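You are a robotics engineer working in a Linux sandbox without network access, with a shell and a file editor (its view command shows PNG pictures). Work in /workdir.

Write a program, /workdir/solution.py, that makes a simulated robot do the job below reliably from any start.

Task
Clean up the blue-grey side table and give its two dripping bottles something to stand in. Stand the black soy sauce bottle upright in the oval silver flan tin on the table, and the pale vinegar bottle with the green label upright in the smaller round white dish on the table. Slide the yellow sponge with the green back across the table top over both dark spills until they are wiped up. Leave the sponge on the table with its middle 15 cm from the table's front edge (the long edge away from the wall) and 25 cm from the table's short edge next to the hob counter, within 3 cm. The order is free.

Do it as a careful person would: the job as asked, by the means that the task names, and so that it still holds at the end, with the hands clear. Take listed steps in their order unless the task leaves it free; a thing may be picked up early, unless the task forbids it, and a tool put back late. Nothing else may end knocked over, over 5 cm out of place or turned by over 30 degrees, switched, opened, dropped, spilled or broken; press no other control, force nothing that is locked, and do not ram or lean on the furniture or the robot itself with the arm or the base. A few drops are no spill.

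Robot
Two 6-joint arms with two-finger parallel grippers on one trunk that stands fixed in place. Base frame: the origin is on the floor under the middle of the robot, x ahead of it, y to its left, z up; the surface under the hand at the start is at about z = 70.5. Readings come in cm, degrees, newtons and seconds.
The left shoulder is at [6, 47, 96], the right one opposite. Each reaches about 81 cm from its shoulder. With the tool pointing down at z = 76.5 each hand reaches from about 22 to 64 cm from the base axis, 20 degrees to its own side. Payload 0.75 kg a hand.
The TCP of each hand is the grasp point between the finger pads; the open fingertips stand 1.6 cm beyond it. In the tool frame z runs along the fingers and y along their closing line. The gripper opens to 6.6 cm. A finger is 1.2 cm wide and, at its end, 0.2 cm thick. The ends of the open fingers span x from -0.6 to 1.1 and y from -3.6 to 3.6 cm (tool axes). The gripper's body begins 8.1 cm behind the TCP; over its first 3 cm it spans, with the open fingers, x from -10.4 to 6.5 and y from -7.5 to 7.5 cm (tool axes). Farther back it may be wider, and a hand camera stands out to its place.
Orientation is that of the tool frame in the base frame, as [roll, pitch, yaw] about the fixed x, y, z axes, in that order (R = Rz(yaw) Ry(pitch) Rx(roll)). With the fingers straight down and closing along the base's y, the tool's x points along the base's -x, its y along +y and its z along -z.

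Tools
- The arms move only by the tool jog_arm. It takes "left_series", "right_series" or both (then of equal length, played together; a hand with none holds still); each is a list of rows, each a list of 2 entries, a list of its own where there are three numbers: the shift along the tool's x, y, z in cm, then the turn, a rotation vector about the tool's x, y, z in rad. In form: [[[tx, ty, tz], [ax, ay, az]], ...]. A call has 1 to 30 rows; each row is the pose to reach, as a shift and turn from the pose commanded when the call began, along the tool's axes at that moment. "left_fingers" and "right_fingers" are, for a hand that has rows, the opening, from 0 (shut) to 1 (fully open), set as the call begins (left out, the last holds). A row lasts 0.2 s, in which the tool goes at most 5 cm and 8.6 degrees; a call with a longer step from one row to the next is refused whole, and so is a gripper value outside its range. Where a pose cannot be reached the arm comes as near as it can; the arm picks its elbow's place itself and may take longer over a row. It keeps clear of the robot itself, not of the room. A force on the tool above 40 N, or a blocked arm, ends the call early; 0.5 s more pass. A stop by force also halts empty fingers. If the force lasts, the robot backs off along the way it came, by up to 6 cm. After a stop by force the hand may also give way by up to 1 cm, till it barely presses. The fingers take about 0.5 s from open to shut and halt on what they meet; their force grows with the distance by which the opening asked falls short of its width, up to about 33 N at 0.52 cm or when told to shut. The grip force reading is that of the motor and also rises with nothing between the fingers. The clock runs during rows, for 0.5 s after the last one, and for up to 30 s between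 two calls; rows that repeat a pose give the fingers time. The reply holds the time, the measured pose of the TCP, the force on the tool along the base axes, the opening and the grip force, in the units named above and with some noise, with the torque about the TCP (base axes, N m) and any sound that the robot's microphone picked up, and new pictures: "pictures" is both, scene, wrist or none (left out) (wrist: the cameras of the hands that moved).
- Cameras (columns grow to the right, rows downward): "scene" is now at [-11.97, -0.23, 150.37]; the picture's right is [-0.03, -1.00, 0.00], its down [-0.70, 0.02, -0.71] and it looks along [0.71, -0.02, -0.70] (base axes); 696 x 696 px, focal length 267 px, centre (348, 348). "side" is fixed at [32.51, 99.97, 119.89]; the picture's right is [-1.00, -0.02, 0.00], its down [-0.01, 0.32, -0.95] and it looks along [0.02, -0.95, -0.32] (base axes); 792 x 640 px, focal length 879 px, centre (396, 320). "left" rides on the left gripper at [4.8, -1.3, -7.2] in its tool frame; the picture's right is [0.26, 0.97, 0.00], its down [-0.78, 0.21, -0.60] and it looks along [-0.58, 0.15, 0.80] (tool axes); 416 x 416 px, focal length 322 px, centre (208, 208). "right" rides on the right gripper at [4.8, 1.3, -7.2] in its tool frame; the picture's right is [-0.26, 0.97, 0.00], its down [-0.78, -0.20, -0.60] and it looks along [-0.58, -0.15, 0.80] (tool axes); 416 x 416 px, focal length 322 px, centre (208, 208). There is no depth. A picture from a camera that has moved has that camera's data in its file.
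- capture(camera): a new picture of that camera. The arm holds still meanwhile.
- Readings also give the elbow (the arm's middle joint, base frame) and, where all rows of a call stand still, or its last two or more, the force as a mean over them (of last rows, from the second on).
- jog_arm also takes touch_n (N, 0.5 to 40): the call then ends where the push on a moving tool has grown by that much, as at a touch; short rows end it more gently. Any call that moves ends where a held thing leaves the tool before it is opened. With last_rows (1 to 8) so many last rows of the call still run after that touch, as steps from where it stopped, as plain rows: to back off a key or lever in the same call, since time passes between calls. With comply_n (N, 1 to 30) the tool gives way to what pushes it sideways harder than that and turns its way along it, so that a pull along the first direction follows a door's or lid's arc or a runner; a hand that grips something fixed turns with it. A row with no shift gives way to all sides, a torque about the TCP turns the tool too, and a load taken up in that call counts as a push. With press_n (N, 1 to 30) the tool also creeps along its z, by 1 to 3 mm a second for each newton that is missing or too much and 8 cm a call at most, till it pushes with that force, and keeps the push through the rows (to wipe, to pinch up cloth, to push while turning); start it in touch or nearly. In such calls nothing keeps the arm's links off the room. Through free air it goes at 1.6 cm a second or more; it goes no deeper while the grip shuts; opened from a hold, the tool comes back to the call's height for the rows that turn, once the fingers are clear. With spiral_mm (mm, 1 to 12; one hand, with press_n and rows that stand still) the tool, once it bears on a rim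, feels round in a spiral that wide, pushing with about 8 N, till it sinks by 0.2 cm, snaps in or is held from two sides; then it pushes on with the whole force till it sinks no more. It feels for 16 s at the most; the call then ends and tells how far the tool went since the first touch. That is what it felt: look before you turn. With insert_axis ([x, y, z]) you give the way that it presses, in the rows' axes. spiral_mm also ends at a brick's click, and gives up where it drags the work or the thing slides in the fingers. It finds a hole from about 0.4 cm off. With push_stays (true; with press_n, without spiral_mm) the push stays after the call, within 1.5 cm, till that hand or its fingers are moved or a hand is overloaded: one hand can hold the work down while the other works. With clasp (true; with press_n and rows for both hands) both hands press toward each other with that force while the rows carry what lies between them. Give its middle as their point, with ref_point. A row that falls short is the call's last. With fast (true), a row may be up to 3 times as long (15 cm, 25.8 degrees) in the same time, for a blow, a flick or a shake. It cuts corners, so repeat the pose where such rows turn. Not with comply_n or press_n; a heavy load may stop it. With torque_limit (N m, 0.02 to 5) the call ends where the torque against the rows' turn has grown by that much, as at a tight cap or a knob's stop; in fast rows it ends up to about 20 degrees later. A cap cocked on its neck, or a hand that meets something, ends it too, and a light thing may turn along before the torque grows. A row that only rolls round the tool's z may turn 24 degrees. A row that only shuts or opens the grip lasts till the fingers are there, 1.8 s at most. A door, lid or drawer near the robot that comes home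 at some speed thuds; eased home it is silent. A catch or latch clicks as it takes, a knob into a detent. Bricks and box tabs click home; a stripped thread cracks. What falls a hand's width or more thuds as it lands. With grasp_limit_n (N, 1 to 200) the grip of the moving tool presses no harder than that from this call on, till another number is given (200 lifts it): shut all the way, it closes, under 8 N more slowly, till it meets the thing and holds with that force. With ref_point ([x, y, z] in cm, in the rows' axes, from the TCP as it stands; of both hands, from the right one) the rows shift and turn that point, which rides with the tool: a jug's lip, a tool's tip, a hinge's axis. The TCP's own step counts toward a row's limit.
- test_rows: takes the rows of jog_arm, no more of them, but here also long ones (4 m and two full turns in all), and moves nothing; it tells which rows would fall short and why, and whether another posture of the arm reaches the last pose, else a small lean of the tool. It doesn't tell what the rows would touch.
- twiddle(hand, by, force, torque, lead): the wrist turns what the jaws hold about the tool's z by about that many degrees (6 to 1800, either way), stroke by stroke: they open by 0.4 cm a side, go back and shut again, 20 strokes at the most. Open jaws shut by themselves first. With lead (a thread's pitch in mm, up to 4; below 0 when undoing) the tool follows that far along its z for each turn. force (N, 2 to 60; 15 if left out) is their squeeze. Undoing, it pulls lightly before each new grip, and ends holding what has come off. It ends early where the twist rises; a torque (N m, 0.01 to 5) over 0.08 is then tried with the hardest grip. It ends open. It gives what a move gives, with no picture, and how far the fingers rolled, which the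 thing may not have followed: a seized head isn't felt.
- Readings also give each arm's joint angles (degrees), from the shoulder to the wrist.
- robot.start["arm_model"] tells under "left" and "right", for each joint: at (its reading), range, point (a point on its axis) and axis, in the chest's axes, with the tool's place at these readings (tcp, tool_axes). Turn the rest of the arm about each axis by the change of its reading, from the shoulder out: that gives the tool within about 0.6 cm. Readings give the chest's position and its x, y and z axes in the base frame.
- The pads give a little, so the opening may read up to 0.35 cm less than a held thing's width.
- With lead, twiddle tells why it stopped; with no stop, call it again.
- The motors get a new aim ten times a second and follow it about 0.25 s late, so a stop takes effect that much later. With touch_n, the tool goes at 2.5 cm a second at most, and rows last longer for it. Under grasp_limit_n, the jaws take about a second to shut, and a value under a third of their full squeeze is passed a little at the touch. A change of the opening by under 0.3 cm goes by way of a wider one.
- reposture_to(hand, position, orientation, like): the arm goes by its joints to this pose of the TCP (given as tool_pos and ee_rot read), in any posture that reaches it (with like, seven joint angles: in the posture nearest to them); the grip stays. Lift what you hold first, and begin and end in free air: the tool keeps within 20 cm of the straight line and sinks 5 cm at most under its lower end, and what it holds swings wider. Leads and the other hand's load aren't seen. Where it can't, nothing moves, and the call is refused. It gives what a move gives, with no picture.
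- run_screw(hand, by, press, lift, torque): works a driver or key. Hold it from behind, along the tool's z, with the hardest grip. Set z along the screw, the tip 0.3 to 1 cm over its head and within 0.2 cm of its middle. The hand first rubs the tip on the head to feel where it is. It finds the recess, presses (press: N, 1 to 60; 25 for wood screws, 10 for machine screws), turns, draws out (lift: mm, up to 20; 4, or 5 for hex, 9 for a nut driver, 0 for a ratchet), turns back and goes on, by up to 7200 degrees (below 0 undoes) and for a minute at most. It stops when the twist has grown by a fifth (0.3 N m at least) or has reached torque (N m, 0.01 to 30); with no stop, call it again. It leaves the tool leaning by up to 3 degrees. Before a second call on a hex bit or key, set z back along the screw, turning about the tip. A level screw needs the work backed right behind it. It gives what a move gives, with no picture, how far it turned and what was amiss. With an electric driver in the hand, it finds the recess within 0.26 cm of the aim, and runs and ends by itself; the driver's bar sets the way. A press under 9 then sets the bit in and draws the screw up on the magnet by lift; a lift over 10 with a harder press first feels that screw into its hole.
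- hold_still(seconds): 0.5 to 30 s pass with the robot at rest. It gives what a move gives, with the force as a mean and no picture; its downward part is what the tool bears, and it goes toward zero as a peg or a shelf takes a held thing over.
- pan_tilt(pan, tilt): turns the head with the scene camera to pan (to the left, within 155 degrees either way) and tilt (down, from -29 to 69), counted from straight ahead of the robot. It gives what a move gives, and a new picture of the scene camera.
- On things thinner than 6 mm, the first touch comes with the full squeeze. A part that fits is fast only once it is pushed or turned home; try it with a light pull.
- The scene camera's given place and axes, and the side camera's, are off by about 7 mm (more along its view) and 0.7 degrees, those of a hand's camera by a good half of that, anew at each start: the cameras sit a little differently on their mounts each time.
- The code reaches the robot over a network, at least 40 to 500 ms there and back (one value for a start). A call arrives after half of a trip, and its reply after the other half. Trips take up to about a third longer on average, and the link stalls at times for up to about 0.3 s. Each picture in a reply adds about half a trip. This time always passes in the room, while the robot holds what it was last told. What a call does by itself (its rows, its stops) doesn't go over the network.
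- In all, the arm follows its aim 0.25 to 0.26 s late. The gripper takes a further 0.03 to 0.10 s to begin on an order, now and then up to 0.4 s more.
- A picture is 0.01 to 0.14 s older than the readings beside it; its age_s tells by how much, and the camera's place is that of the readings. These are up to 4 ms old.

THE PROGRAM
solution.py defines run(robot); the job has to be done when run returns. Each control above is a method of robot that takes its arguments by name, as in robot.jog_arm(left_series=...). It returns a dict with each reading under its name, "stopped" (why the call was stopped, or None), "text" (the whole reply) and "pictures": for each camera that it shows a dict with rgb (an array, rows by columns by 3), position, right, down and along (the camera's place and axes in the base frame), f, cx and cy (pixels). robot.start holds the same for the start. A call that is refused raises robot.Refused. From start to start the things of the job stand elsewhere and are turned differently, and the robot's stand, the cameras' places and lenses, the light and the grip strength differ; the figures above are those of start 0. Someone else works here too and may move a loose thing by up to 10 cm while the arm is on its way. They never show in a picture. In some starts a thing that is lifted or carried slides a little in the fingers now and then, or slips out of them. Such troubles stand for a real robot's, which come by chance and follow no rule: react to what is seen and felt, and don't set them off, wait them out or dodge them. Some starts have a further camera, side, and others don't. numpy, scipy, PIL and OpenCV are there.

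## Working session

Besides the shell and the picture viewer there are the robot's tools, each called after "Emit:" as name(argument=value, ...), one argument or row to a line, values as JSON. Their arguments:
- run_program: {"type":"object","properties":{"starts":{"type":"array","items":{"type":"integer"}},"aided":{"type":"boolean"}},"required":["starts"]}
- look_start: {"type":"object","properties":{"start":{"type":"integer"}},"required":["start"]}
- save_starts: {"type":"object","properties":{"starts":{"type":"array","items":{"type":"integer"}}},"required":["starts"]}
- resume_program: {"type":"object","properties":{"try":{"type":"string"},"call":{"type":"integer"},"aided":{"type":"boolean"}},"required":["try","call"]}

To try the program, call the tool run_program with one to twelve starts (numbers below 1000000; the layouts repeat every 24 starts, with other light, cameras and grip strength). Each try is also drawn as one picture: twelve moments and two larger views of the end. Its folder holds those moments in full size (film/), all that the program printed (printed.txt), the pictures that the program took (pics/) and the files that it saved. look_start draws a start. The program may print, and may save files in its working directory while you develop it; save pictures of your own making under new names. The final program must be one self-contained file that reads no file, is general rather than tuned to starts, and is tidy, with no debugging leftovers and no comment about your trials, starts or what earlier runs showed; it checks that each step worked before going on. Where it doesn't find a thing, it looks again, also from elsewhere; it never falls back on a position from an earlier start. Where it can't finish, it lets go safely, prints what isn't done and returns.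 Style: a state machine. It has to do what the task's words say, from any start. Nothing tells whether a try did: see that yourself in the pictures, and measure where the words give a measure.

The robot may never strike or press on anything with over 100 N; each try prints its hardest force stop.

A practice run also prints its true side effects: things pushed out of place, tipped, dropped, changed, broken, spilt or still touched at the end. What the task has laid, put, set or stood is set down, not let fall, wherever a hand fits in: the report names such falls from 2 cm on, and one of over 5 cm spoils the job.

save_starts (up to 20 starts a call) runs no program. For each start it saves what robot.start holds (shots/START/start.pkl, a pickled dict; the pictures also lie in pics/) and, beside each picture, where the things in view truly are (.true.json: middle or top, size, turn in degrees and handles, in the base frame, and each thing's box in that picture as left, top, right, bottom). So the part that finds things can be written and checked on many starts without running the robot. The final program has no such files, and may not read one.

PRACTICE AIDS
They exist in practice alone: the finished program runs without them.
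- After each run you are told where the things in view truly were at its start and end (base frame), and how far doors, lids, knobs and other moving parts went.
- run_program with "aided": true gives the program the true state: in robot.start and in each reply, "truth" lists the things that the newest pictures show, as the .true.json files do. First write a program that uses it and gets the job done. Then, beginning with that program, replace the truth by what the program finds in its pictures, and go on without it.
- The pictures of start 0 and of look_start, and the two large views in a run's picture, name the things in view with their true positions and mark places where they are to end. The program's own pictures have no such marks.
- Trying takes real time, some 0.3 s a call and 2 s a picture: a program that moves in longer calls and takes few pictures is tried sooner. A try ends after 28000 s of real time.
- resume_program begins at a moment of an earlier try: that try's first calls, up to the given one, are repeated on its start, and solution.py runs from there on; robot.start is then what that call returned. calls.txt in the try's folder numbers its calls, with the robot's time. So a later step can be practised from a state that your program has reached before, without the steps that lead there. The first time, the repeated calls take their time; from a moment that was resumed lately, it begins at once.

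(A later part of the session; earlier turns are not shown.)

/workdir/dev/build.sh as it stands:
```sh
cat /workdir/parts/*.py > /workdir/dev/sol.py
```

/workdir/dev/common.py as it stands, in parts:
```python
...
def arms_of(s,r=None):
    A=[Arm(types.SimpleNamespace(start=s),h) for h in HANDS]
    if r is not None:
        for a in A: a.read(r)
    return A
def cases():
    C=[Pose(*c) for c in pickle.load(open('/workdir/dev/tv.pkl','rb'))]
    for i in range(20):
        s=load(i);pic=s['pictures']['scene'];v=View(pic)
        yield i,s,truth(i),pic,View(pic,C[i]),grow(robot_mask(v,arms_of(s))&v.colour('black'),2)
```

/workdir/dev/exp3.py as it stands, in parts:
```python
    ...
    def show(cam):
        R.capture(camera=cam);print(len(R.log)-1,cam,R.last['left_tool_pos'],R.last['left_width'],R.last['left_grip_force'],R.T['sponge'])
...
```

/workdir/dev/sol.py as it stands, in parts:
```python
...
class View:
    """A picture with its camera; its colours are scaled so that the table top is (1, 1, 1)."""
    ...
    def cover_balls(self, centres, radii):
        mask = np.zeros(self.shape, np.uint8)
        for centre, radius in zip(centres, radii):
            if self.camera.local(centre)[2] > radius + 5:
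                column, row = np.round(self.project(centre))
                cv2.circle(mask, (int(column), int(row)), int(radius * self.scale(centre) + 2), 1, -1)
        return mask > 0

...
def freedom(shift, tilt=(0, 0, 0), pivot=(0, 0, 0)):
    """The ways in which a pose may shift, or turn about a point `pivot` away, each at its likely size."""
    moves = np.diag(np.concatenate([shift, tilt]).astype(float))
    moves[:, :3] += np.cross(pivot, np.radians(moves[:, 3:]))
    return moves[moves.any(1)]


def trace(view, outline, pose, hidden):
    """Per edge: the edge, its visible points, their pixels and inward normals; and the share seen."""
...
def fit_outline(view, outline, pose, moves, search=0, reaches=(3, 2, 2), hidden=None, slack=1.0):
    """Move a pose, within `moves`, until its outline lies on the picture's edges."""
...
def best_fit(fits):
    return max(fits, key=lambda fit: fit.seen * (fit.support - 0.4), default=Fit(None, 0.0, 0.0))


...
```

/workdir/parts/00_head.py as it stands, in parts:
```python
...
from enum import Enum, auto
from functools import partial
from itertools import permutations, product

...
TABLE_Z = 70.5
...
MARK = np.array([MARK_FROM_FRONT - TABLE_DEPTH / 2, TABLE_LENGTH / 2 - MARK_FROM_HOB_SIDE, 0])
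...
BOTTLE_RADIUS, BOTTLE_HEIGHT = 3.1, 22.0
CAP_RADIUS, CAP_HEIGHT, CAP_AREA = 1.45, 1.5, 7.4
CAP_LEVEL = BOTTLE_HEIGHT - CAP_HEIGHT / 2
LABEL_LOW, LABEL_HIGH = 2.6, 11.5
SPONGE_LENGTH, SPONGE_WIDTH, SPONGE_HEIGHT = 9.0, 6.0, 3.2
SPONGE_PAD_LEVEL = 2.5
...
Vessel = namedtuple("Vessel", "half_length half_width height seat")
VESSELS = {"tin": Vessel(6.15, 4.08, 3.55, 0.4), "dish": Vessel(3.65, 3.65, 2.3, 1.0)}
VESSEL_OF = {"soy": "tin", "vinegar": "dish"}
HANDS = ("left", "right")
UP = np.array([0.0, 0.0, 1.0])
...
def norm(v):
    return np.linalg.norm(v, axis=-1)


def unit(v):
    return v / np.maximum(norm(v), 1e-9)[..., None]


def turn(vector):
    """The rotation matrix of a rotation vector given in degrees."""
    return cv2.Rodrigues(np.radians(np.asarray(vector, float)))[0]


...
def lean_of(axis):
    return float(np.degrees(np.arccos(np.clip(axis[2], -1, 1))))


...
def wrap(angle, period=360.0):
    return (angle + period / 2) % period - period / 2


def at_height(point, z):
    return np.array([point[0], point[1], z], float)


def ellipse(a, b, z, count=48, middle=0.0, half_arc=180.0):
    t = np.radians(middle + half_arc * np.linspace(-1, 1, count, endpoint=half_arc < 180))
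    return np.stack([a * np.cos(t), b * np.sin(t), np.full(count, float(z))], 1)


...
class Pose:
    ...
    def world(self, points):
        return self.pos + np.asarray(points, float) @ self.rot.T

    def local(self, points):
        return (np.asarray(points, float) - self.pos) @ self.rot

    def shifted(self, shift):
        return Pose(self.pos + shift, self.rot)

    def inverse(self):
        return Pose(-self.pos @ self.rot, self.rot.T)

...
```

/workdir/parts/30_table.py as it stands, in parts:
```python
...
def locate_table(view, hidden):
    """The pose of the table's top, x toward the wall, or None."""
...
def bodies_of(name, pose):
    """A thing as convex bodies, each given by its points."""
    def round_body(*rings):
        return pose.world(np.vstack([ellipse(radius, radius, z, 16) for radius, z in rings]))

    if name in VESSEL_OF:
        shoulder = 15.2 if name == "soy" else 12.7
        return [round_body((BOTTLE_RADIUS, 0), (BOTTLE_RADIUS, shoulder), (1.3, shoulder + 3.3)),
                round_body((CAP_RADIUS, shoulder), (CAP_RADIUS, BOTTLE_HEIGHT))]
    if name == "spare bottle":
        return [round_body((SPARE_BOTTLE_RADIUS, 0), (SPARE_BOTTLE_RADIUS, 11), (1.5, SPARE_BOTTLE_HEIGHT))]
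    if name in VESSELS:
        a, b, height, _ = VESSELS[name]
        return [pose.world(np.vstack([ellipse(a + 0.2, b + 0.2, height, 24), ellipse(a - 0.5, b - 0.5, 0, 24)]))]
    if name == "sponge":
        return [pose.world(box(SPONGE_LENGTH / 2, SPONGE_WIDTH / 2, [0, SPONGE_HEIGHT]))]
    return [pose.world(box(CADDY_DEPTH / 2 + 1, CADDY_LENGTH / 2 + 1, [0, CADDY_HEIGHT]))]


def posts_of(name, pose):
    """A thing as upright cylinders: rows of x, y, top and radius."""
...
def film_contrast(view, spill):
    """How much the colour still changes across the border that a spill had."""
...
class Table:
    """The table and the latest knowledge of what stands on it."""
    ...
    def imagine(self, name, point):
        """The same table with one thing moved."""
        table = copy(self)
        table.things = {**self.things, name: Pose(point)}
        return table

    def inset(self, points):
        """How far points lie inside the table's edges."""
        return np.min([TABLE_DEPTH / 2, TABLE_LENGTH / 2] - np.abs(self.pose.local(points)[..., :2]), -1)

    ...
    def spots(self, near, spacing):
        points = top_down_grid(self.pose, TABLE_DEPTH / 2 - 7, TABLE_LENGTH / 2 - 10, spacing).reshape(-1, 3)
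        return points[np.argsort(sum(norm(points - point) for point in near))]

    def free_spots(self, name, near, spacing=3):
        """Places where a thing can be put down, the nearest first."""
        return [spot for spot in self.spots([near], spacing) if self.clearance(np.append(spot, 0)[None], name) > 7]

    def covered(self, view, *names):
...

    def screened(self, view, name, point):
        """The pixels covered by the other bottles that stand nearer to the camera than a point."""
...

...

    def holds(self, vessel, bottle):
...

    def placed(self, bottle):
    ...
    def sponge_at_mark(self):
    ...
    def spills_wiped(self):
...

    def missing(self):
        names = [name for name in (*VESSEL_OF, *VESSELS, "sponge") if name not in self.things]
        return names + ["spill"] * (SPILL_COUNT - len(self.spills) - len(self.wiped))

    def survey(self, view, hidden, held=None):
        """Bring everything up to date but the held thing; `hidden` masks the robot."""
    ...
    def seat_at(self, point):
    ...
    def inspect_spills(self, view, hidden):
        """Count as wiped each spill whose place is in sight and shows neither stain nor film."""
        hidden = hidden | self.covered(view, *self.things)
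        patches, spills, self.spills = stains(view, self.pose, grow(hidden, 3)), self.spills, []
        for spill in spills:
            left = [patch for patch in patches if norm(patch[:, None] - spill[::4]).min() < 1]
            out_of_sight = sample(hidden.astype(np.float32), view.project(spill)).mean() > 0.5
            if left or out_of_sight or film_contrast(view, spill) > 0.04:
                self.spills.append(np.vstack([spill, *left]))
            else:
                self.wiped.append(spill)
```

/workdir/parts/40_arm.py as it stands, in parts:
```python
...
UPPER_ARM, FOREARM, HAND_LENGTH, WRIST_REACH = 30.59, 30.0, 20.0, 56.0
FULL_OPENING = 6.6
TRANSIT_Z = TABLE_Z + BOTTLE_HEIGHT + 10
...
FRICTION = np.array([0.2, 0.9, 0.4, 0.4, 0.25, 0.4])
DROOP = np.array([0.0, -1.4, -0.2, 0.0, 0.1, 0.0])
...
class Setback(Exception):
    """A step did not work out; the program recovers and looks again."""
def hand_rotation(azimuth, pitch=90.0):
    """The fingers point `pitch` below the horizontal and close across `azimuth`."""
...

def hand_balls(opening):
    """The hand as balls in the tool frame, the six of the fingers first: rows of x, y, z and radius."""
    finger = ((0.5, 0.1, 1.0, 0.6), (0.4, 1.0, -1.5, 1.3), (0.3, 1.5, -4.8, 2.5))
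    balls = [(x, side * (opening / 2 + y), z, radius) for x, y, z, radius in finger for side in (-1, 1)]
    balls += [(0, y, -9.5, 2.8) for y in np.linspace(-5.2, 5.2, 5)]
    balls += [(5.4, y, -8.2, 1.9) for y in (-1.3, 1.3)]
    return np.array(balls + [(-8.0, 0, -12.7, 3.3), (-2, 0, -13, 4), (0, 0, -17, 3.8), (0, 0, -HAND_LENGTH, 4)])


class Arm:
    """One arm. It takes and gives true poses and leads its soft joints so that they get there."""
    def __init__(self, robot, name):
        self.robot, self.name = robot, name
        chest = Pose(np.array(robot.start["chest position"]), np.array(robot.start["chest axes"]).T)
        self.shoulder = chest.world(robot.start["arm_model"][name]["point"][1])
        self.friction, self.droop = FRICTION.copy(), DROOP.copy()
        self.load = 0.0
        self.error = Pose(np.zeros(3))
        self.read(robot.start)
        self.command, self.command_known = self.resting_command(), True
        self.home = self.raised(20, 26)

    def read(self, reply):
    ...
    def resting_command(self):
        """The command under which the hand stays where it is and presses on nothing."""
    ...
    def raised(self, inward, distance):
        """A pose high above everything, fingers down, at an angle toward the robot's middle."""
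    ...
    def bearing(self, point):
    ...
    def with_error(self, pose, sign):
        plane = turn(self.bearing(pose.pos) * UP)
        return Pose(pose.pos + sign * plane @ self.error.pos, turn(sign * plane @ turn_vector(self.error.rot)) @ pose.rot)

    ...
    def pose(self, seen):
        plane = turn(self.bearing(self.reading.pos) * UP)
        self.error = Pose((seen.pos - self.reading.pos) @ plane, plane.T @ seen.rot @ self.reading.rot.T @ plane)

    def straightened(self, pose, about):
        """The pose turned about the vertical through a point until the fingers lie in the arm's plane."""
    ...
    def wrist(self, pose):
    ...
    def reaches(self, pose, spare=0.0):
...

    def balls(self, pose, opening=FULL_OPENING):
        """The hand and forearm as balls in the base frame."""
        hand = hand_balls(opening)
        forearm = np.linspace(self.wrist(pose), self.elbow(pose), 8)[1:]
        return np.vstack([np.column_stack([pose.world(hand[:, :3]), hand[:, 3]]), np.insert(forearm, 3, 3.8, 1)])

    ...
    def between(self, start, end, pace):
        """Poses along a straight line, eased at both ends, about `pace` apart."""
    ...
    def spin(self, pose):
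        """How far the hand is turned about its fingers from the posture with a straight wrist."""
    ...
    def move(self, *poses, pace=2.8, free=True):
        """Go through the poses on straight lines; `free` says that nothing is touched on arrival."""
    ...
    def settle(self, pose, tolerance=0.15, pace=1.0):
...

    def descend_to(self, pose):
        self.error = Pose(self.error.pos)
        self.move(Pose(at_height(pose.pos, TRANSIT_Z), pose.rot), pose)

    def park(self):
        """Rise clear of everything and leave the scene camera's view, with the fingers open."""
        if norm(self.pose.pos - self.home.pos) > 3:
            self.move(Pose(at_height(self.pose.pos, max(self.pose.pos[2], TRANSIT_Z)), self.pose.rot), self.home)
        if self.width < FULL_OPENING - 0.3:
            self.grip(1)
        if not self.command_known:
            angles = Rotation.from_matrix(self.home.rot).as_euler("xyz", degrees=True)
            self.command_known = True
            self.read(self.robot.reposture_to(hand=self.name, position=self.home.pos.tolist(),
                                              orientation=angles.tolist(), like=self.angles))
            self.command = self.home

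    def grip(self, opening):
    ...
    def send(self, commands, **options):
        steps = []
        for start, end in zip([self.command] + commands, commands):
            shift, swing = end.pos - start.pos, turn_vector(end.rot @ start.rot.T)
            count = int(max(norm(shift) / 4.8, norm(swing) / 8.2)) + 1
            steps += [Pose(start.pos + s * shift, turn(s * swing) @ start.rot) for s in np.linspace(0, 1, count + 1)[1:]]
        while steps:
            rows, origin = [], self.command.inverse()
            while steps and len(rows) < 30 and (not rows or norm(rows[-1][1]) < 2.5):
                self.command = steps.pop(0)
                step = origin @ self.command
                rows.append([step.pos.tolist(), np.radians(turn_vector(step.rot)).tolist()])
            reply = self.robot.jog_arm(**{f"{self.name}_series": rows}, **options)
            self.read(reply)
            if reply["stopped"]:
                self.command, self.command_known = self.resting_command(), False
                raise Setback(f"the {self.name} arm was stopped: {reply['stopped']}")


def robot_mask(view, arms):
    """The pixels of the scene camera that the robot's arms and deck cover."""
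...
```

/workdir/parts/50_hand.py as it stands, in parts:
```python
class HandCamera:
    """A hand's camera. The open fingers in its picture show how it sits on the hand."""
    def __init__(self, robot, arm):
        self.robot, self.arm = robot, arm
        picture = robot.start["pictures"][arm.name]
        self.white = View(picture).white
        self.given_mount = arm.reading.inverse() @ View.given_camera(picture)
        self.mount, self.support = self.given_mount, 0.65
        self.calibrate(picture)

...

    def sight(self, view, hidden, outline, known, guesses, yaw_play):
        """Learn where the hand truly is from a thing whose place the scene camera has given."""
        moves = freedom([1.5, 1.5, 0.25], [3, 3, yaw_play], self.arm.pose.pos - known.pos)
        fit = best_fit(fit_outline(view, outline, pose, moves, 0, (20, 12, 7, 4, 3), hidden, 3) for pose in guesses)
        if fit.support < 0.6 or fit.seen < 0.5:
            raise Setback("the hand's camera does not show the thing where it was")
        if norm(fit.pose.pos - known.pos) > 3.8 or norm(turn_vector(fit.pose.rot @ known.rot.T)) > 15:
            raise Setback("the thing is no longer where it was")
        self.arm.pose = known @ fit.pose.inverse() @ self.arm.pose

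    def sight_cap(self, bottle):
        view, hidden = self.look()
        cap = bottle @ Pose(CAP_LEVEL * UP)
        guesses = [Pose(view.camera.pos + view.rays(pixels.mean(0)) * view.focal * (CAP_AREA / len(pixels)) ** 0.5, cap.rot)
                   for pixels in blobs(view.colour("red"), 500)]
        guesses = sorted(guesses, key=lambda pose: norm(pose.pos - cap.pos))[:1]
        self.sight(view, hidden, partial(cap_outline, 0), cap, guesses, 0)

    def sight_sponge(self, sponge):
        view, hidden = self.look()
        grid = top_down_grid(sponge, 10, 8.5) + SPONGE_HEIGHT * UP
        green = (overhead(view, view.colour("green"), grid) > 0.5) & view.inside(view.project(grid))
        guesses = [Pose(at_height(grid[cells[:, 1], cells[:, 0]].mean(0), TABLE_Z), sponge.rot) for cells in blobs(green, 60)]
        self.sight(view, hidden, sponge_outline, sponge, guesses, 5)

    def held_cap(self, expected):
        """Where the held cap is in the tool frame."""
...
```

```bash
cd /workdir && python - <<'EOF'
import re
def sub(path, a, b):
    s=open(path).read(); assert s.count(a)==1,(path,a,s.count(a)); open(path,'w').write(s.replace(a,b))
H='parts/00_head.py'
sub(H,"CAP_RADIUS, CAP_HEIGHT, CAP_AREA = 1.45, 1.5, 7.4","CAP_RADIUS, CAP_HEIGHT, CAP_AREA = 1.4, 1.35, 5.5")
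sub(H,"= 9.0, 6.0, 3.2","= 9.3, 6.3, 3.2")
sub(H,"Vessel(3.65, 3.65, 2.3, 1.0)","Vessel(3.7, 3.7, 2.3, 1.0)")
sub(H,"from functools import partial\nfrom itertools import permutations, product","from functools import lru_cache, partial\nfrom itertools import product")
A='parts/40_arm.py'
sub(A,"return Pose(pose.pos + sign * plane @ self.error.pos,","return Pose(pose.pos + sign * self.error.pos,")
sub(A,"Pose((seen.pos - self.reading.pos) @ plane, plane.T","Pose(seen.pos - self.reading.pos, plane.T")
sub(A,"self.command, self.command_known = self.resting_command(), True","self.command, self.command_known = self.resting_command(), False")
sub(A,'''    def descend_to(self, pose):
        self.error = Pose(self.error.pos)
        self.move(Pose(at_height(pose.pos, TRANSIT_Z), pose.rot), pose)
''','''    def lower(self, pose, limit):
        """Go down from a pose in small steps until the hand stays behind because it is borne."""
        for depth in np.arange(0.8, limit + 0.8, 0.8):
            self.move(pose.shifted(-depth * UP), pace=0.4, free=False)
            if self.pose.pos[2] > pose.pos[2] - depth + 0.55:
                return
        raise Setback(f"nothing bears what the {self.name} hand sets down")
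''')
sub(A,"self.move(Pose(at_height(self.pose.pos, max(self.pose.pos[2], TRANSIT_Z)), self.pose.rot), self.home)","self.move(above(self.pose), self.home)")
sub(A,'''            self.command = self.home
''','''            self.command, self.friction, self.droop = self.home, FRICTION.copy(), DROOP.copy()
''')
sub(A,'''        if self.width < FULL_OPENING - 0.3:
            self.grip(1)
''','''        self.error = Pose(self.error.pos)
        if self.width < FULL_OPENING - 0.3:
            self.grip(1)
''')
sub(A,"if norm(self.pose.pos - self.home.pos) > 3:","if norm(self.pose.pos - self.home.pos) > 5:")
sub(A,'''def hand_balls(opening):''','''def above(pose):
    return Pose(at_height(pose.pos, max(pose.pos[2], TRANSIT_Z)), pose.rot)


def hand_balls(opening):''')
sub(A,"The hand as balls in the tool frame, the six of the fingers first: rows","The hand as balls in the tool frame: rows")
C='parts/50_hand.py'
sub(C,'''        moves = freedom([1.5, 1.5, 0.25], [3, 3, yaw_play], self.arm.pose.pos - known.pos)
        fit = best_fit(fit_outline(view, outline, pose, moves, 0, (20, 12, 7, 4, 3), hidden, 3) for pose in guesses)
''','''        fit = best_fit(fit_outline(view, outline, pose, moves, 0, (20, 12, 7, 4, 3), hidden, 2) for pose in guesses)
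''')
sub(C,"known, guesses, yaw_play):","known, guesses, moves):")
sub(C,"> 3.8 or","> 4.5 or")
sub(C,"cap, guesses, 0)","cap, guesses, freedom([1.5] * 3, [4, 4, 0]))")
sub(C,"        self.sight(view, hidden, sponge_outline, sponge, guesses, 5)","        moves = freedom([1.5, 1.5, 0.3], [3, 3, 5], self.arm.pose.pos - sponge.pos)\n        self.sight(view, hidden, sponge_outline, sponge, guesses, moves)")
T='parts/30_table.py'
sub(T,"film_contrast(view, spill) > 0.04","film_contrast(view, spill) > 0.13")
sub(T,'''    def missing(self):''','''    def goal(self, name):
        """Where a thing has to end, or None while its vessel has not been found."""
        if name == "sponge":
            return self.mark
        return self.things[VESSEL_OF[name]].pos if VESSEL_OF[name] in self.things else None

    def missing(self):''')
EOF
cat > parts/60_plan.py <<'EOF'
# ---------------------------------------------------------------- planning

class State(Enum):
    LOOK = auto()
    SEARCH = auto()
    CHOOSE = auto()
    DRAW_SPONGE = auto()
    TAKE_SPONGE = auto()
    WIPE = auto()
    LAY_SPONGE = auto()
    TAKE_BOTTLE = auto()
    CARRY_BOTTLE = auto()
    STAND_BOTTLE = auto()
    RECOVER = auto()
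    LET_GO = auto()
    DONE = auto()


# `side` names the finger that goes down first beside the sponge.
Plan = namedtuple("Plan", "state thing arm grasp goal side", defaults=[0])

MARGINS = (2.5, 1.3, 0.2)
CARRY_HEIGHT, NECK_LEVEL, NECK_WIDTH = 4.5, 20.3, 2.5
PAD, FINGER_END = np.array([0.35, 0.0, -0.3]), np.array([1.05, 0.0, 1.6])
STAND_OFF = Pose(np.array([2.4, 0.0, -8.6]))
SPONGE_GRASP = Pose(0.9 * UP, hand_rotation(0, 70)) @ Pose(-FINGER_END)
PINCH = 2.8
# The fingers barely span the sponge, so one goes down first, nudges it and lets the other follow.
# Rows of: shift toward that finger, height, and roll about its tip.
STRADDLE = ((1.0, 3.8, 20), (1.0, 1.1, 20), (-1.4, 1.1, 20), (-1.15, 1.1, 0), (-1.1, 0.0, 0))
UNSTRADDLE = ((-0.5, 0.2, 0), (-0.6, 1.1, 20), (0.7, 1.3, 20), (0.7, 4.5, 20))


def neck_grasp(arm, bottle, pitch):
    neck = bottle.world(NECK_LEVEL * UP)
    return Pose(neck, hand_rotation(arm.bearing(neck), pitch)) @ Pose(-PAD)


def fingertips_on(arm, point, pitch):
    """The hand with its fingertips on the back of a sponge that lies at a point."""
    return Pose(point + SPONGE_HEIGHT * UP, hand_rotation(arm.bearing(point), pitch)) @ Pose(-FINGER_END)


def straddling(sponge, side, steps):
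    tip = SPONGE_GRASP.world(FINGER_END + [0, side * FULL_OPENING / 2, 0])
    return [sponge @ Pose(tip + [0, side * shift, height], turn([-side * roll, 0, 0])) @ Pose(-tip) @ SPONGE_GRASP
            for shift, height, roll in steps]


def facing(arm, point, swing=0.0):
    return Pose(point, turn((arm.bearing(point) + swing) * UP))


def line(start, end, spacing=2.0):
    return np.linspace(start, end, int(norm(end - start) / spacing) + 2)


def loaded_clearance(table, arm, hand, name, pose):
    """The clearance of a hand together with the thing that it holds."""
    posts = posts_of(name, pose)
    load = posts - np.outer(posts[:, 3], [0, 0, 1, 0]) * (name == "sponge")
    return table.clearance(np.vstack([arm.balls(hand, PINCH), load]), name)


def bottle_route(table, arm, name, pitch, goal, margin):
    """The points through which a bottle's foot is carried round the others to above a goal, or None."""
    def clearance(point):
        bottle = Pose(at_height(point, TABLE_Z + CARRY_HEIGHT))
        hand = neck_grasp(arm, bottle, pitch)
        return loaded_clearance(table, arm, hand, name, bottle) if arm.reaches(hand, -3) else -np.inf

    @lru_cache(None)
    def free(x, y):
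        return clearance((x, y)) > needed

    def passable(a, b):
        return all(free(round(x), round(y)) for x, y, _ in line(a, b))

    start = at_height(table.things[name].pos, TABLE_Z)
    if clearance(goal) < 0:
        return None
    needed = min(margin, max(clearance(start), 0) - 0.8, clearance(goal) - 0.8)
    routes = [[goal]] + [[via, goal] for via in table.spots([start, goal], 4)[:70]]
    for route in routes:
        if passable(route[0], start) and passable(route[0], goal):
            return [point + CARRY_HEIGHT * UP for point in route]
    return None


def strokes_over(spill, frame):
    """The sponge's poses to and fro across a spill, in two lanes."""
    low, high = frame.local(spill).min(0), frame.local(spill).max(0)
    lanes = (low[0] + SPONGE_LENGTH / 2 - 2.2, high[0] - SPONGE_LENGTH / 2 + 2.2)
    ends = (high[1] + 1.2, low[1] - 1.2)
    return [frame @ Pose(np.array([x, y, 0])) for x in lanes for y in ends * 2 + ends[:1]]


def best_strokes(table, arm, spill):
    """The clearance and the strokes of the roomiest way to wipe a spill."""
    best = (-np.inf, None)
    for swing in sorted(range(-75, 91, 15), key=abs):
        strokes = strokes_over(spill, facing(arm, spill.mean(0), swing))
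        corners = strokes[:2] + strokes[-2:]
        if all(arm.reaches(pose @ SPONGE_GRASP, -1) for pose in corners):
            room = min(3.5, *(loaded_clearance(table, arm, pose @ SPONGE_GRASP, "sponge", pose) for pose in corners))
            if room > best[0]:
                best = (room, strokes)
    return best


class Planner:
    """Finds steps that are in reach, keep a margin from everything else and stay in the scene camera's view."""

    def __init__(self, arms, view, margin):
        self.arms, self.view, self.margin = arms, view, margin

    def allows(self, table, arm, name, poses):
        return (all(arm.reaches(pose, self.margin - MARGINS[0]) for pose in poses)
                and all(table.clearance(arm.balls(pose), name) > self.margin for pose in poses))

    def first_step(self, table, jobs):
        """The first step of an order in which all the jobs can be done."""
        for job in jobs:
            plan = self.sponge_step(table) if job == "sponge" else self.bottle_step(table, job, table.goal(job))
            rest = [other for other in jobs if other != job]
            if plan and (not rest or self.first_step(table.imagine(job, table.goal(job)), rest)):
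                return plan
        return None

    def room_making_step(self, table, jobs):
        """Moving a bottle to a free spot, after which all the jobs can be done."""
        moves = [(norm(spot - table.things[name].pos), name, spot) for name in jobs if name in VESSEL_OF
                 for spot in table.free_spots(name, table.things[name].pos, 8)[:20]]
        for _, name, spot in sorted(moves, key=lambda move: move[0]):
            plan = self.bottle_step(table, name, spot)
            if plan and self.first_step(table.imagine(name, spot), jobs):
                return plan
        return None

    def bottle_step(self, table, name, goal):
        bottle = table.things[name]
        arms = sorted(self.arms, key=lambda arm: max(norm(goal - arm.shoulder), norm(bottle.pos - arm.shoulder)))
        for arm, pitch in product(arms, (40, 48, 55, 32, 25, 18, 10)):
            grasp, release = neck_grasp(arm, bottle, pitch), neck_grasp(arm, Pose(goal), pitch)
            lifted, hover = grasp.shifted(CARRY_HEIGHT * UP), release.shifted(CARRY_HEIGHT * UP)
            if (self.allows(table, arm, name, [hover, lifted, grasp @ STAND_OFF, grasp, release])
                    and self.in_sight(table, arm, name, hover, goal)
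                    and bottle_route(table, arm, name, pitch, goal, self.margin)):
                return Plan(State.TAKE_BOTTLE, name, arm, grasp, goal)
        return None

    def in_sight(self, table, arm, name, hover, goal):
        """Whether the scene camera sees enough of a bottle held over its vessel, and of the rim."""
        if not table.seat_at(goal) or self.margin == MARGINS[-1]:
            return True
        view, vessel, balls = self.view, VESSEL_OF[name], arm.balls(hover, NECK_WIDTH)
        bottle = Pose(goal + CARRY_HEIGHT * UP)
        hidden = view.cover_balls(balls[:, :3], balls[:, 3]) | table.screened(view, name, goal)
        _, bottle_seen = trace(view, partial(bottle_outline, name), bottle, hidden)
        hidden |= table.imagine(name, bottle.pos).covered(view, name)
        _, rim_seen = trace(view, partial(vessel_outline, vessel), table.things[vessel], hidden)
        return bottle_seen > 0.5 and rim_seen > 0.3

    def sponge_step(self, table):
        arm = min(self.arms, key=lambda arm: norm(table.mark - arm.shoulder))
        if table.spills_wiped():
            return self.drawing(table, arm, [table.mark]) or self.taking(table, arm)
        if any(best_strokes(table, arm, spill)[0] < self.margin - 1 for spill in table.spills):
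            return None
        gap = norm(table.things["sponge"].pos - table.mark)
        nearer = [spot for spot in [table.mark, *table.spots([table.mark], 6)[:20]] if norm(spot - table.mark) < gap - 4]
        return self.taking(table, arm) or self.drawing(table, arm, nearer)

    def taking(self, table, arm):
        sponges = [table.things["sponge"] @ Pose(np.zeros(3), turn(flip * UP)) for flip in (0, 180)]
        sponges.sort(key=lambda sponge: abs(arm.spin(sponge @ SPONGE_GRASP)))
        rest = facing(arm, table.mark + CARRY_HEIGHT * UP) @ SPONGE_GRASP
        for sponge in sponges:
            grasp = sponge @ SPONGE_GRASP
            way = arm.between(grasp.shifted(CARRY_HEIGHT * UP), rest, 4)[::2]
            if abs(arm.spin(grasp)) > 115 or not self.allows(table, arm, "sponge", [grasp @ STAND_OFF, *way]):
                continue
            near_side = np.copysign(1, sponge.local(arm.shoulder)[1])
            for side in (near_side, -near_side):
                if self.allows(table, arm, "sponge", straddling(sponge, side, STRADDLE)):
                    return Plan(State.TAKE_SPONGE, "sponge", arm, grasp, table.mark, side)
        return None

    def drawing(self, table, arm, goals):
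        sponge = table.things["sponge"]
        for pitch in (55, 65, 45, 35, 25):
            grasp = fingertips_on(arm, sponge.pos, pitch)
            if not self.allows(table, arm, "sponge", [grasp, grasp @ STAND_OFF]):
                continue
            for goal in goals:
                room = [loaded_clearance(table, arm, fingertips_on(arm, point, pitch), "sponge", Pose(point, sponge.rot))
                        for point in line(sponge.pos, goal)]
                if min(room) > min(self.margin - 1, room[0] - 0.3):
                    return Plan(State.DRAW_SPONGE, "sponge", arm, grasp, goal)
        return None


def next_step(table, arms, view, jobs):
    """The next step with the widest margin that lets all the jobs be done, else one of them."""
    for margin in MARGINS:
        planner = Planner(arms, view, margin)
        plan = planner.first_step(table, jobs)
        if not plan and margin != MARGINS[0]:
            plan = planner.room_making_step(table, jobs)
        if plan:
            return plan
    if len(jobs) < 2:
        return None
    return next(filter(None, (next_step(table, arms, view, [job]) for job in jobs)), None)


EOF
cat > parts/70_job.py <<'EOF'
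# ---------------------------------------------------------------- the state machine

TRIES_PER_THING, SEARCHES, WIPING_ROUNDS, STEP_LIMIT = 7, 3, 4, 200
BOTTLE_WEIGHT = 4.5


class Job:
    """Each state is a method that checks its own outcome and returns the next state."""

    def __init__(self, robot):
        self.robot = robot
        self.arms = [Arm(robot, name) for name in HANDS]
        self.cameras = {arm: HandCamera(robot, arm) for arm in self.arms}
        self.table = self.view = self.plan = None
        self.hold = None  # the held thing's pose in the tool frame
        self.tries = Counter()

    def run(self):
        state = State.LOOK
        for _ in range(STEP_LIMIT):
            if state is State.DONE:
                break
            try:
                state = getattr(self, state.name.lower())()
            except (Setback, self.robot.Refused) as setback:
                print(f"{state.name}: {setback}")
                state = State.LET_GO if state in (State.RECOVER, State.LET_GO) else State.RECOVER
        self.report()

    def report(self):
        if self.table is None:
            print("Not done: the table was not found, so nothing was handled.")
            return
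        undone = [f"the {bottle} bottle is not seen upright in the {vessel}"
                  for bottle, vessel in VESSEL_OF.items() if not self.table.placed(bottle)]
        undone += ["the spills are not both seen wiped up"] * (not self.table.spills_wiped())
        undone += ["the sponge is not seen at its place"] * (not self.table.sponge_at_mark())
        print(f"Not done: {'; '.join(undone)}." if undone else "The job is done.")

    # ---- looking and choosing

    def scene(self):
        """Take a new view with the scene camera and return the mask of the robot in it."""
        self.view = View(self.robot.capture(camera="scene")["pictures"]["scene"])
        return robot_mask(self.view, self.arms)

    def look(self):
        for arm in self.arms:
            arm.park()
        hidden = self.scene()
        if self.table is None:
            pose = locate_table(self.view, hidden)
            self.table = pose and Table(pose)
        if self.table:
            self.table.survey(self.view, hidden)
        if (not self.table or self.table.missing()) and self.tries[State.SEARCH] < SEARCHES:
            return State.SEARCH
        return State.CHOOSE if self.table else State.DONE

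    def search(self):
        """Look from elsewhere: for the table by turning the head, for things on it with the hands' cameras."""
        self.tries[State.SEARCH] += 1
        if self.table is None:
            self.robot.pan_tilt(pan=(0, 12, -12)[self.tries[State.SEARCH] - 1], tilt=52)
            return State.LOOK
        for arm in reversed(self.arms):
            for inward in (55, 25):
                if set(self.table.missing()) - {"spill"}:
                    arm.move(arm.raised(inward, 36))
                    seen = Table(self.table.pose)
                    seen.survey(*self.cameras[arm].look(shrink=2))
                    self.table.things.update({name: seen.things[name] for name in seen.things.keys() & self.table.missing()})
            arm.park()
        return State.LOOK if self.table.missing() else State.CHOOSE

    def choose(self):
        table = self.table
        jobs = [job for job in table.jobs()
                if job in table.things and table.goal(job) is not None and self.tries[job] < TRIES_PER_THING]
        if "sponge" in jobs and self.tries[State.WIPE] >= WIPING_ROUNDS and table.sponge_at_mark():
            jobs.remove("sponge")
        self.plan = next_step(table, self.arms, self.view, jobs)
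        if self.plan is None:
            return State.DONE
        self.tries[self.plan.thing] += 1
        return self.plan.state

    def approach(self):
        """Bring the hand to where its camera sees the thing, as long as everything stays where it was."""
        arm, stand_off, before = self.plan.arm, self.plan.grasp @ STAND_OFF, dict(self.table.things)
        for pose in (arm.drawn_in(above(stand_off)), stand_off):
            arm.move(pose)
            hidden = self.scene()
            self.table.survey(self.view, hidden)
            now = self.table.things
            moved = [name for name in (*VESSEL_OF, *VESSELS, "sponge")
                     if name in now and name in before and norm(now[name].pos - before[name].pos) > 1.5]
            if moved:
                raise Setback(f"no longer where it was: {', '.join(moved)}")
            self.table.things = dict(before)

    def holding(self):
        arm = self.plan.arm
        return arm.squeeze > 4 and arm.width > 1.5

    def check_hold(self):
        if not self.holding():
            raise Setback(f"the {self.plan.thing} is not in the fingers")

    # ---- the sponge

    def draw_sponge(self):
        """Press the fingertips on the sponge's back and slide it along the table."""
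        arm, sponge, goal = self.plan.arm, self.table.things["sponge"], self.plan.goal
        self.approach()
        self.cameras[arm].sight_sponge(sponge)
        arm.grip(0.35)
        arm.move(self.plan.grasp.shifted(1.5 * UP), pace=1.5)
        end = fingertips_on(arm, goal + 0.6 * unit(goal - sponge.pos), pitch_of(self.plan.grasp))
        arm.move(self.plan.grasp.shifted(-1.1 * UP), end.shifted(-1.1 * UP), pace=1.2, free=False)
        arm.move(arm.pose.shifted(4 * UP), pace=0.8)
        return State.LOOK

    def take_sponge(self):
        arm = self.plan.arm
        self.approach()
        steps = straddling(self.plan.grasp @ SPONGE_GRASP.inverse(), self.plan.side, STRADDLE)
        self.cameras[arm].sight_sponge(self.table.things["sponge"])
        arm.settle(steps[0], 0.3)
        arm.move(*steps[1:], pace=0.6, free=False)
        if arm.pose.pos[2] > steps[-1].pos[2] + 0.6:
            raise Setback("a finger has landed on the sponge")
        self.hold = SPONGE_GRASP.inverse()
        arm.grip(PINCH / FULL_OPENING)
        arm.move(steps[-1].shifted(CARRY_HEIGHT * UP), pace=1.0)
        self.check_hold()
        return State.WIPE

    def wipe(self):
        """Hold the sponge aside and look at the spills; wipe over those that still show."""
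        arm, table = self.plan.arm, self.table
        aside = facing(arm, table.pose.world(MARK + [3, 7, CARRY_HEIGHT]))
        arm.move(aside @ SPONGE_GRASP)
        self.check_hold()
        table.things["sponge"] = aside
        hidden = self.scene()
        table.survey(self.view, hidden, "sponge")
        table.inspect_spills(self.view, hidden)
        self.tries[State.WIPE] += 1
        if not table.spills or self.tries[State.WIPE] > WIPING_ROUNDS:
            return State.LAY_SPONGE
        for spill in sorted(table.spills, key=lambda spill: -norm(spill.mean(0) - table.mark)):
            self.rub(spill)
        return State.WIPE

    def rub(self, spill):
        arm = self.plan.arm
        room, strokes = best_strokes(self.table, arm, spill)
        if room < MARGINS[-1] - 1:
            raise Setback("there is no room to wipe")
        hands = [pose @ SPONGE_GRASP for pose in strokes]
        arm.move(hands[0].shifted(2.5 * UP))
        arm.lower(hands[0].shifted(0.8 * UP), 2.4)
        press = (arm.pose.pos[2] - hands[0].pos[2] - 0.65) * UP
        arm.move(*(hand.shifted(press) for hand in hands), pace=1.3, free=False)
        arm.move(hands[-1].shifted(2.5 * UP))
        self.check_hold()

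    def lay_sponge(self):
        self.put_sponge(self.table.mark)
        return State.LOOK

    def put_sponge(self, point):
        arm = self.plan.arm
        sponge = facing(arm, point)
        side = max((1, -1), key=lambda side: min(self.table.clearance(arm.balls(pose), "sponge")
                                                 for pose in straddling(sponge, side, UNSTRADDLE)))
        hand = sponge @ SPONGE_GRASP
        arm.move(hand.shifted(2.5 * UP))
        arm.lower(hand.shifted(0.8 * UP), 2.4)
        self.release()
        arm.move(*straddling(arm.pose @ SPONGE_GRASP.inverse(), side, UNSTRADDLE), pace=0.8)

    # ---- the bottles

    def take_bottle(self):
        arm, bottle = self.plan.arm, self.table.things[self.plan.thing]
        camera, neck = self.cameras[arm], bottle.world(NECK_LEVEL * UP)
        self.approach()
        camera.sight_cap(bottle)
        grasp = arm.straightened(self.plan.grasp, neck)
        arm.move(grasp @ Pose(-5.5 * UP), grasp, pace=1.2)
        camera.sight_cap(bottle)
        arm.settle(arm.straightened(self.plan.grasp, neck), 0.25)
        self.hold = arm.pose.inverse() @ bottle
        arm.grip(0)
        self.check_hold()
        self.measure_hold()
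        arm.pose = arm.pose.shifted((bottle.pos - arm.pose.world(self.hold.pos)) * UP)
        arm.load = BOTTLE_WEIGHT
        arm.settle(arm.pose.shifted((TABLE_Z + CARRY_HEIGHT - bottle.pos[2]) * UP), 0.5)
        return State.CARRY_BOTTLE

    def measure_hold(self):
        """Follow any slide of the bottle in the fingers."""
        cap = self.hold @ Pose(CAP_LEVEL * UP)
        self.hold = self.hold.shifted(self.cameras[self.plan.arm].held_cap(cap) - cap.pos)

    def watch_bottle(self):
        """Look at the held bottle and the table; tell whether the scene camera sees the bottle."""
        arm, name = self.plan.arm, self.plan.thing
        self.check_hold()
        self.measure_hold()
        hidden, guess, cap = self.scene(), arm.pose @ self.hold, CAP_LEVEL * UP
        fit = fit_outline(self.view, partial(bottle_outline, name), guess, freedom([0.5, 0.5, 0], [5, 5, 0], cap),
                          10, (4, 3, 2, 2), hidden | self.table.screened(self.view, name, guess.pos))
        seen = fit.seen > 0.3 and fit.support > 0.65
        if seen:
            arm.pose = arm.pose.shifted(at_height(fit.pose.world(cap) - guess.world(cap), 0))
            self.hold = arm.pose.inverse() @ fit.pose
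        self.table.things[name] = arm.pose @ self.hold
        self.table.survey(self.view, hidden, name)
        return seen

    def upright_at(self, foot):
        """The hand's pose that has the held bottle upright with its foot at a point."""
        return self.plan.arm.straightened(Pose(foot) @ self.hold.inverse(), foot)

    def carry_to(self, goal):
        arm, name = self.plan.arm, self.plan.thing
        routes = (bottle_route(self.table, arm, name, pitch_of(self.plan.grasp), goal, margin) for margin in (4, *MARGINS))
        route = next(filter(None, routes), None)
        if route:
            arm.move(*(self.upright_at(point) for point in route), pace=1.5)
        return bool(route)

    def carry_bottle(self):
        """Carry the bottle until it is seen upright over the middle of its vessel, or to its free spot."""
        table, name, goal = self.table, self.plan.thing, self.plan.goal
        if not table.seat_at(goal):
            self.watch_bottle()
            self.put_bottle_aside(goal)
            return State.LOOK
        for attempt in range(8):
            seen = self.watch_bottle() or attempt > 3
            bottle = table.things[name]
            if table.goal(name) is not None:
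                goal = table.goal(name)
                over = norm((bottle.pos - goal)[:2]) < 0.5 and lean_of(bottle.rot[:, 2]) < 2.5
                if seen and over and table.rim_seen[VESSEL_OF[name]]:
                    return State.STAND_BOTTLE
            if not self.carry_to(goal):
                raise Setback("there is no way to the vessel")
        raise Setback("the bottle is not seen over its vessel")

    def stand_bottle(self):
        arm, name = self.plan.arm, self.plan.thing
        vessel, goal = VESSELS[VESSEL_OF[name]], self.table.goal(name)
        hand = self.upright_at(goal + (vessel.height + 0.4) * UP)
        arm.settle(hand, 0.2)
        arm.lower(hand, vessel.height + 2)
        self.measure_hold()
        if arm.pose.world(self.hold.pos)[2] - TABLE_Z < (vessel.seat + vessel.height) / 2:
            self.release()
            return State.LOOK
        self.tries[State.STAND_BOTTLE] += 1
        if self.tries[State.STAND_BOTTLE] % 3 == 0:
            raise Setback("the bottle does not go down into its vessel")
        arm.settle(self.upright_at(goal + CARRY_HEIGHT * UP), 0.5)
        return State.CARRY_BOTTLE

    def put_bottle_aside(self, near):
        arm = self.plan.arm
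        for spot in self.table.free_spots(self.plan.thing, near)[:30]:
            if self.carry_to(spot):
                hand = self.upright_at(spot + 1.5 * UP)
                arm.move(hand, pace=1.0, free=False)
                arm.lower(hand, 3.5)
                self.release()
                return
        raise Setback("no free spot is in reach")

    # ---- letting go

    def release(self):
        arm = self.plan.arm
        self.table.things[self.plan.thing], self.hold = arm.pose @ self.hold, None
        arm.grip(1)

    def recover(self):
        """Put down on a free spot whatever is still held, so that everything can be seen afresh."""
        if self.hold is None:
            return State.LOOK
        arm, name = self.plan.arm, self.plan.thing
        place = arm.pose.world(self.hold.pos)
        if not self.holding() or (name in VESSEL_OF and not arm.load):
            self.release()
            return State.LOOK
        arm.move(arm.pose.shifted((TABLE_Z + CARRY_HEIGHT - place[2]) * UP), pace=1.0)
        self.table.things[name] = arm.pose @ self.hold
        if name == "sponge":
            self.put_sponge(self.table.free_spots(name, self.table.mark)[0])
        else:
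            self.put_bottle_aside(at_height(place, TABLE_Z))
        return State.LOOK

    def let_go(self):
        """The last resort: set the held thing down right where it is."""
        if self.hold is not None:
            try:
                self.plan.arm.lower(self.plan.arm.pose, CARRY_HEIGHT + 2)
            finally:
                self.release()
        return State.LOOK


def run(robot):
    Job(robot).run()
EOF
python - <<'EOF'
def sub(path, a, b):
    s=open(path).read(); assert s.count(a)==1,(path,a,s.count(a)); open(path,'w').write(s.replace(a,b))
A='/workdir/parts/40_arm.py'
sub(A,'''def above(pose):''','''def pitch_of(hand):
    return lean_of(hand.rot[:, 2]) - 90


def above(pose):''')
sub(A,'''    def balls(self, pose''','''    def drawn_in(self, pose):
        """The pose, moved level toward the shoulder if it is out of reach."""
        span = self.wrist(pose) - self.shoulder
        excess = norm(span[:2]) - np.sqrt((WRIST_REACH + 2) ** 2 - span[2] ** 2)
        return pose.shifted(-max(excess, 0) * unit(at_height(span, 0)))

    def balls(self, pose''')
sub(A,"self.move(above(self.pose), self.home)","self.move(self.drawn_in(above(self.pose)), self.home)")
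T='/workdir/parts/30_table.py'
sub(T,'''        return [spot for spot in self.spots([near], spacing) if self.clearance(np.append(spot, 0)[None], name) > 7]''','''        spots = [at_height(near, TABLE_Z), *self.spots([near], spacing)]
        return [spot for spot in spots if self.inset(spot) > 5 and self.clearance(np.append(spot, 0)[None], name) > 7]''')
EOF
cat > /workdir/dev/ed.py <<'EOF'
import glob
def sub(a,b):
    hits=[p for p in glob.glob('/workdir/parts/*.py') if a in open(p).read()]
    assert len(hits)==1,(a,hits);s=open(hits[0]).read();assert s.count(a)==1,(a,s.count(a));open(hits[0],'w').write(s.replace(a,b))
EOF
cat > /workdir/dev/t22.py <<'EOF'
from common import *
import time
TB=[]
for i,s,T,pic,tv,hid in cases():
    v=View(pic);tb=Table(T['table']);tb.things={n:T[n] for n in('soy','vinegar','tin','dish','sponge')}
    c=T['table'].pos;tb.things['caddy']=Pose(c+[17,35,0]);tb.things['spare bottle']=Pose(c+[7,-30,0])
    tb.spills=[c+d+ellipse(3.25,3.75,0) for d in([-23,25,0],[-24,11,0])];A=arms_of(s)
    out=[f"{i} wipe {[(round(r,1),round(wrap(st[0].yaw-A[0].bearing(sp.mean(0))))) for sp in tb.spills for r,st in [best_strokes(tb,A[0],sp)]]}".replace('np.float64','')];t0=time.time()
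    for k in range(7):
        jobs=tb.jobs()
        if not jobs: break
        p=next_step(tb,A,v,jobs)
        if not p: out.append('FAIL');break
        m=[m for m in MARGINS if Planner(A,v,m).first_step(tb,jobs)][:1]
        out.append(f"{p.state.name[:4]} {p.thing[:3]} {p.arm.name[0]}{pitch_of(p.grasp):.0f}"+(f" spin{p.arm.spin(p.grasp):.0f}" if p.side else '')+('' if m==[2.5] else str(m)))
        tb.things[p.thing]=Pose(p.goal,tb.things[p.thing].rot)
        if p.state==State.TAKE_SPONGE: tb.wiped,tb.spills=tb.spills,[]
    print(*out,'%.1fs'%(time.time()-t0),sep=' | ')
EOF
cd /workdir; sh dev/build.sh; cd dev; python t22.py
```

```text
0 wipe [(3.5, 0), (3.5, 45)] | TAKE spo l70 spin89 | TAKE soy r40 | TAKE vin r40 | 0.4s
1 wipe [(3.5, 0), ((0.8), -45)] | TAKE soy r40 | DRAW spo l55 | TAKE spo l70 spin-13 | TAKE vin r40 | 0.7s
2 wipe [((1.1), 45), ((1.4), -75)] | TAKE spo l70 spin-35[1.3] | TAKE soy l40 | TAKE vin r48 | 0.5s
3 wipe [(3.5, 0), (3.5, 30)] | DRAW spo l55 | TAKE spo l70 spin-72 | TAKE soy l40 | TAKE vin r40 | 0.6s
4 wipe [(3.5, 0), (3.5, 30)] | TAKE spo l70 spin27 | TAKE soy l40 | TAKE vin r40 | 0.3s
5 wipe [(3.5, 0), ((0.6), -45)] | TAKE soy r40 | TAKE spo l70 spin-4 | TAKE vin r40 | 0.5s
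6 wipe [(3.5, 0), ((1.4), -45)] | TAKE soy l40 | TAKE spo l70 spin-60 | TAKE vin r40 | 0.6s
7 wipe [(3.5, 0), (3.5, -45)] | TAKE spo l70 spin18 | TAKE soy r40 | TAKE vin r48 | 0.3s
8 wipe [(3.5, 0), ((2.6), -45)] | TAKE spo l70 spin10 | TAKE soy l40 | TAKE vin r40 | 0.3s
9 wipe [(3.5, 0), ((2.0), -30)] | DRAW spo l55 | TAKE spo l70 spin57 | TAKE soy r32 | TAKE vin r40 | 0.5s
10 wipe [((1.4), -75), ((1.4), -75)] | TAKE spo l70 spin3[1.3] | TAKE soy l32 | TAKE vin r48 | 0.6s
11 wipe [(3.5, 0), ((2.5), 15)] | DRAW spo l55 | TAKE spo l70 spin42 | TAKE soy r40 | TAKE vin r40 | 0.7s
12 wipe [(3.5, 0), ((0.1), -45)] | TAKE soy r40 | DRAW spo l45 | TAKE spo l70 spin79 | TAKE vin r40 | 0.7s
13 wipe [(3.5, 0), ((3.1), 15)] | TAKE spo l70 spin59 | TAKE soy r40 | TAKE vin r40 | 0.3s
14 wipe [(3.5, 0), ((3.1), -45)] | TAKE spo l70 spin-51 | TAKE soy r40 | TAKE vin r40 | 0.3s
15 wipe [(3.5, 0), ((2.3), -60)] | DRAW spo l55 | TAKE spo l70 spin-18 | TAKE soy r40 | TAKE vin r40 | 0.6s
16 wipe [(3.5, 0), ((1.3), -30)] | TAKE soy r40 | DRAW spo l55 | TAKE spo l70 spin-1 | TAKE vin r40 | 0.8s
17 wipe [((1.1), 45), ((1.4), -75)] | TAKE spo l70 spin68[1.3] | TAKE soy l32 | TAKE vin r40 | 0.5s
18 wipe [((1.1), 45), ((-0.2), -75)] | TAKE soy l40[1.3] | TAKE spo l70 spin8[1.3] | TAKE vin r40 | 0.8s
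19 wipe [((1.4), -75), ((1.5), -75)] | TAKE spo l70 spin-83[1.3] | TAKE soy r40 | TAKE vin r40 | 0.5s
```

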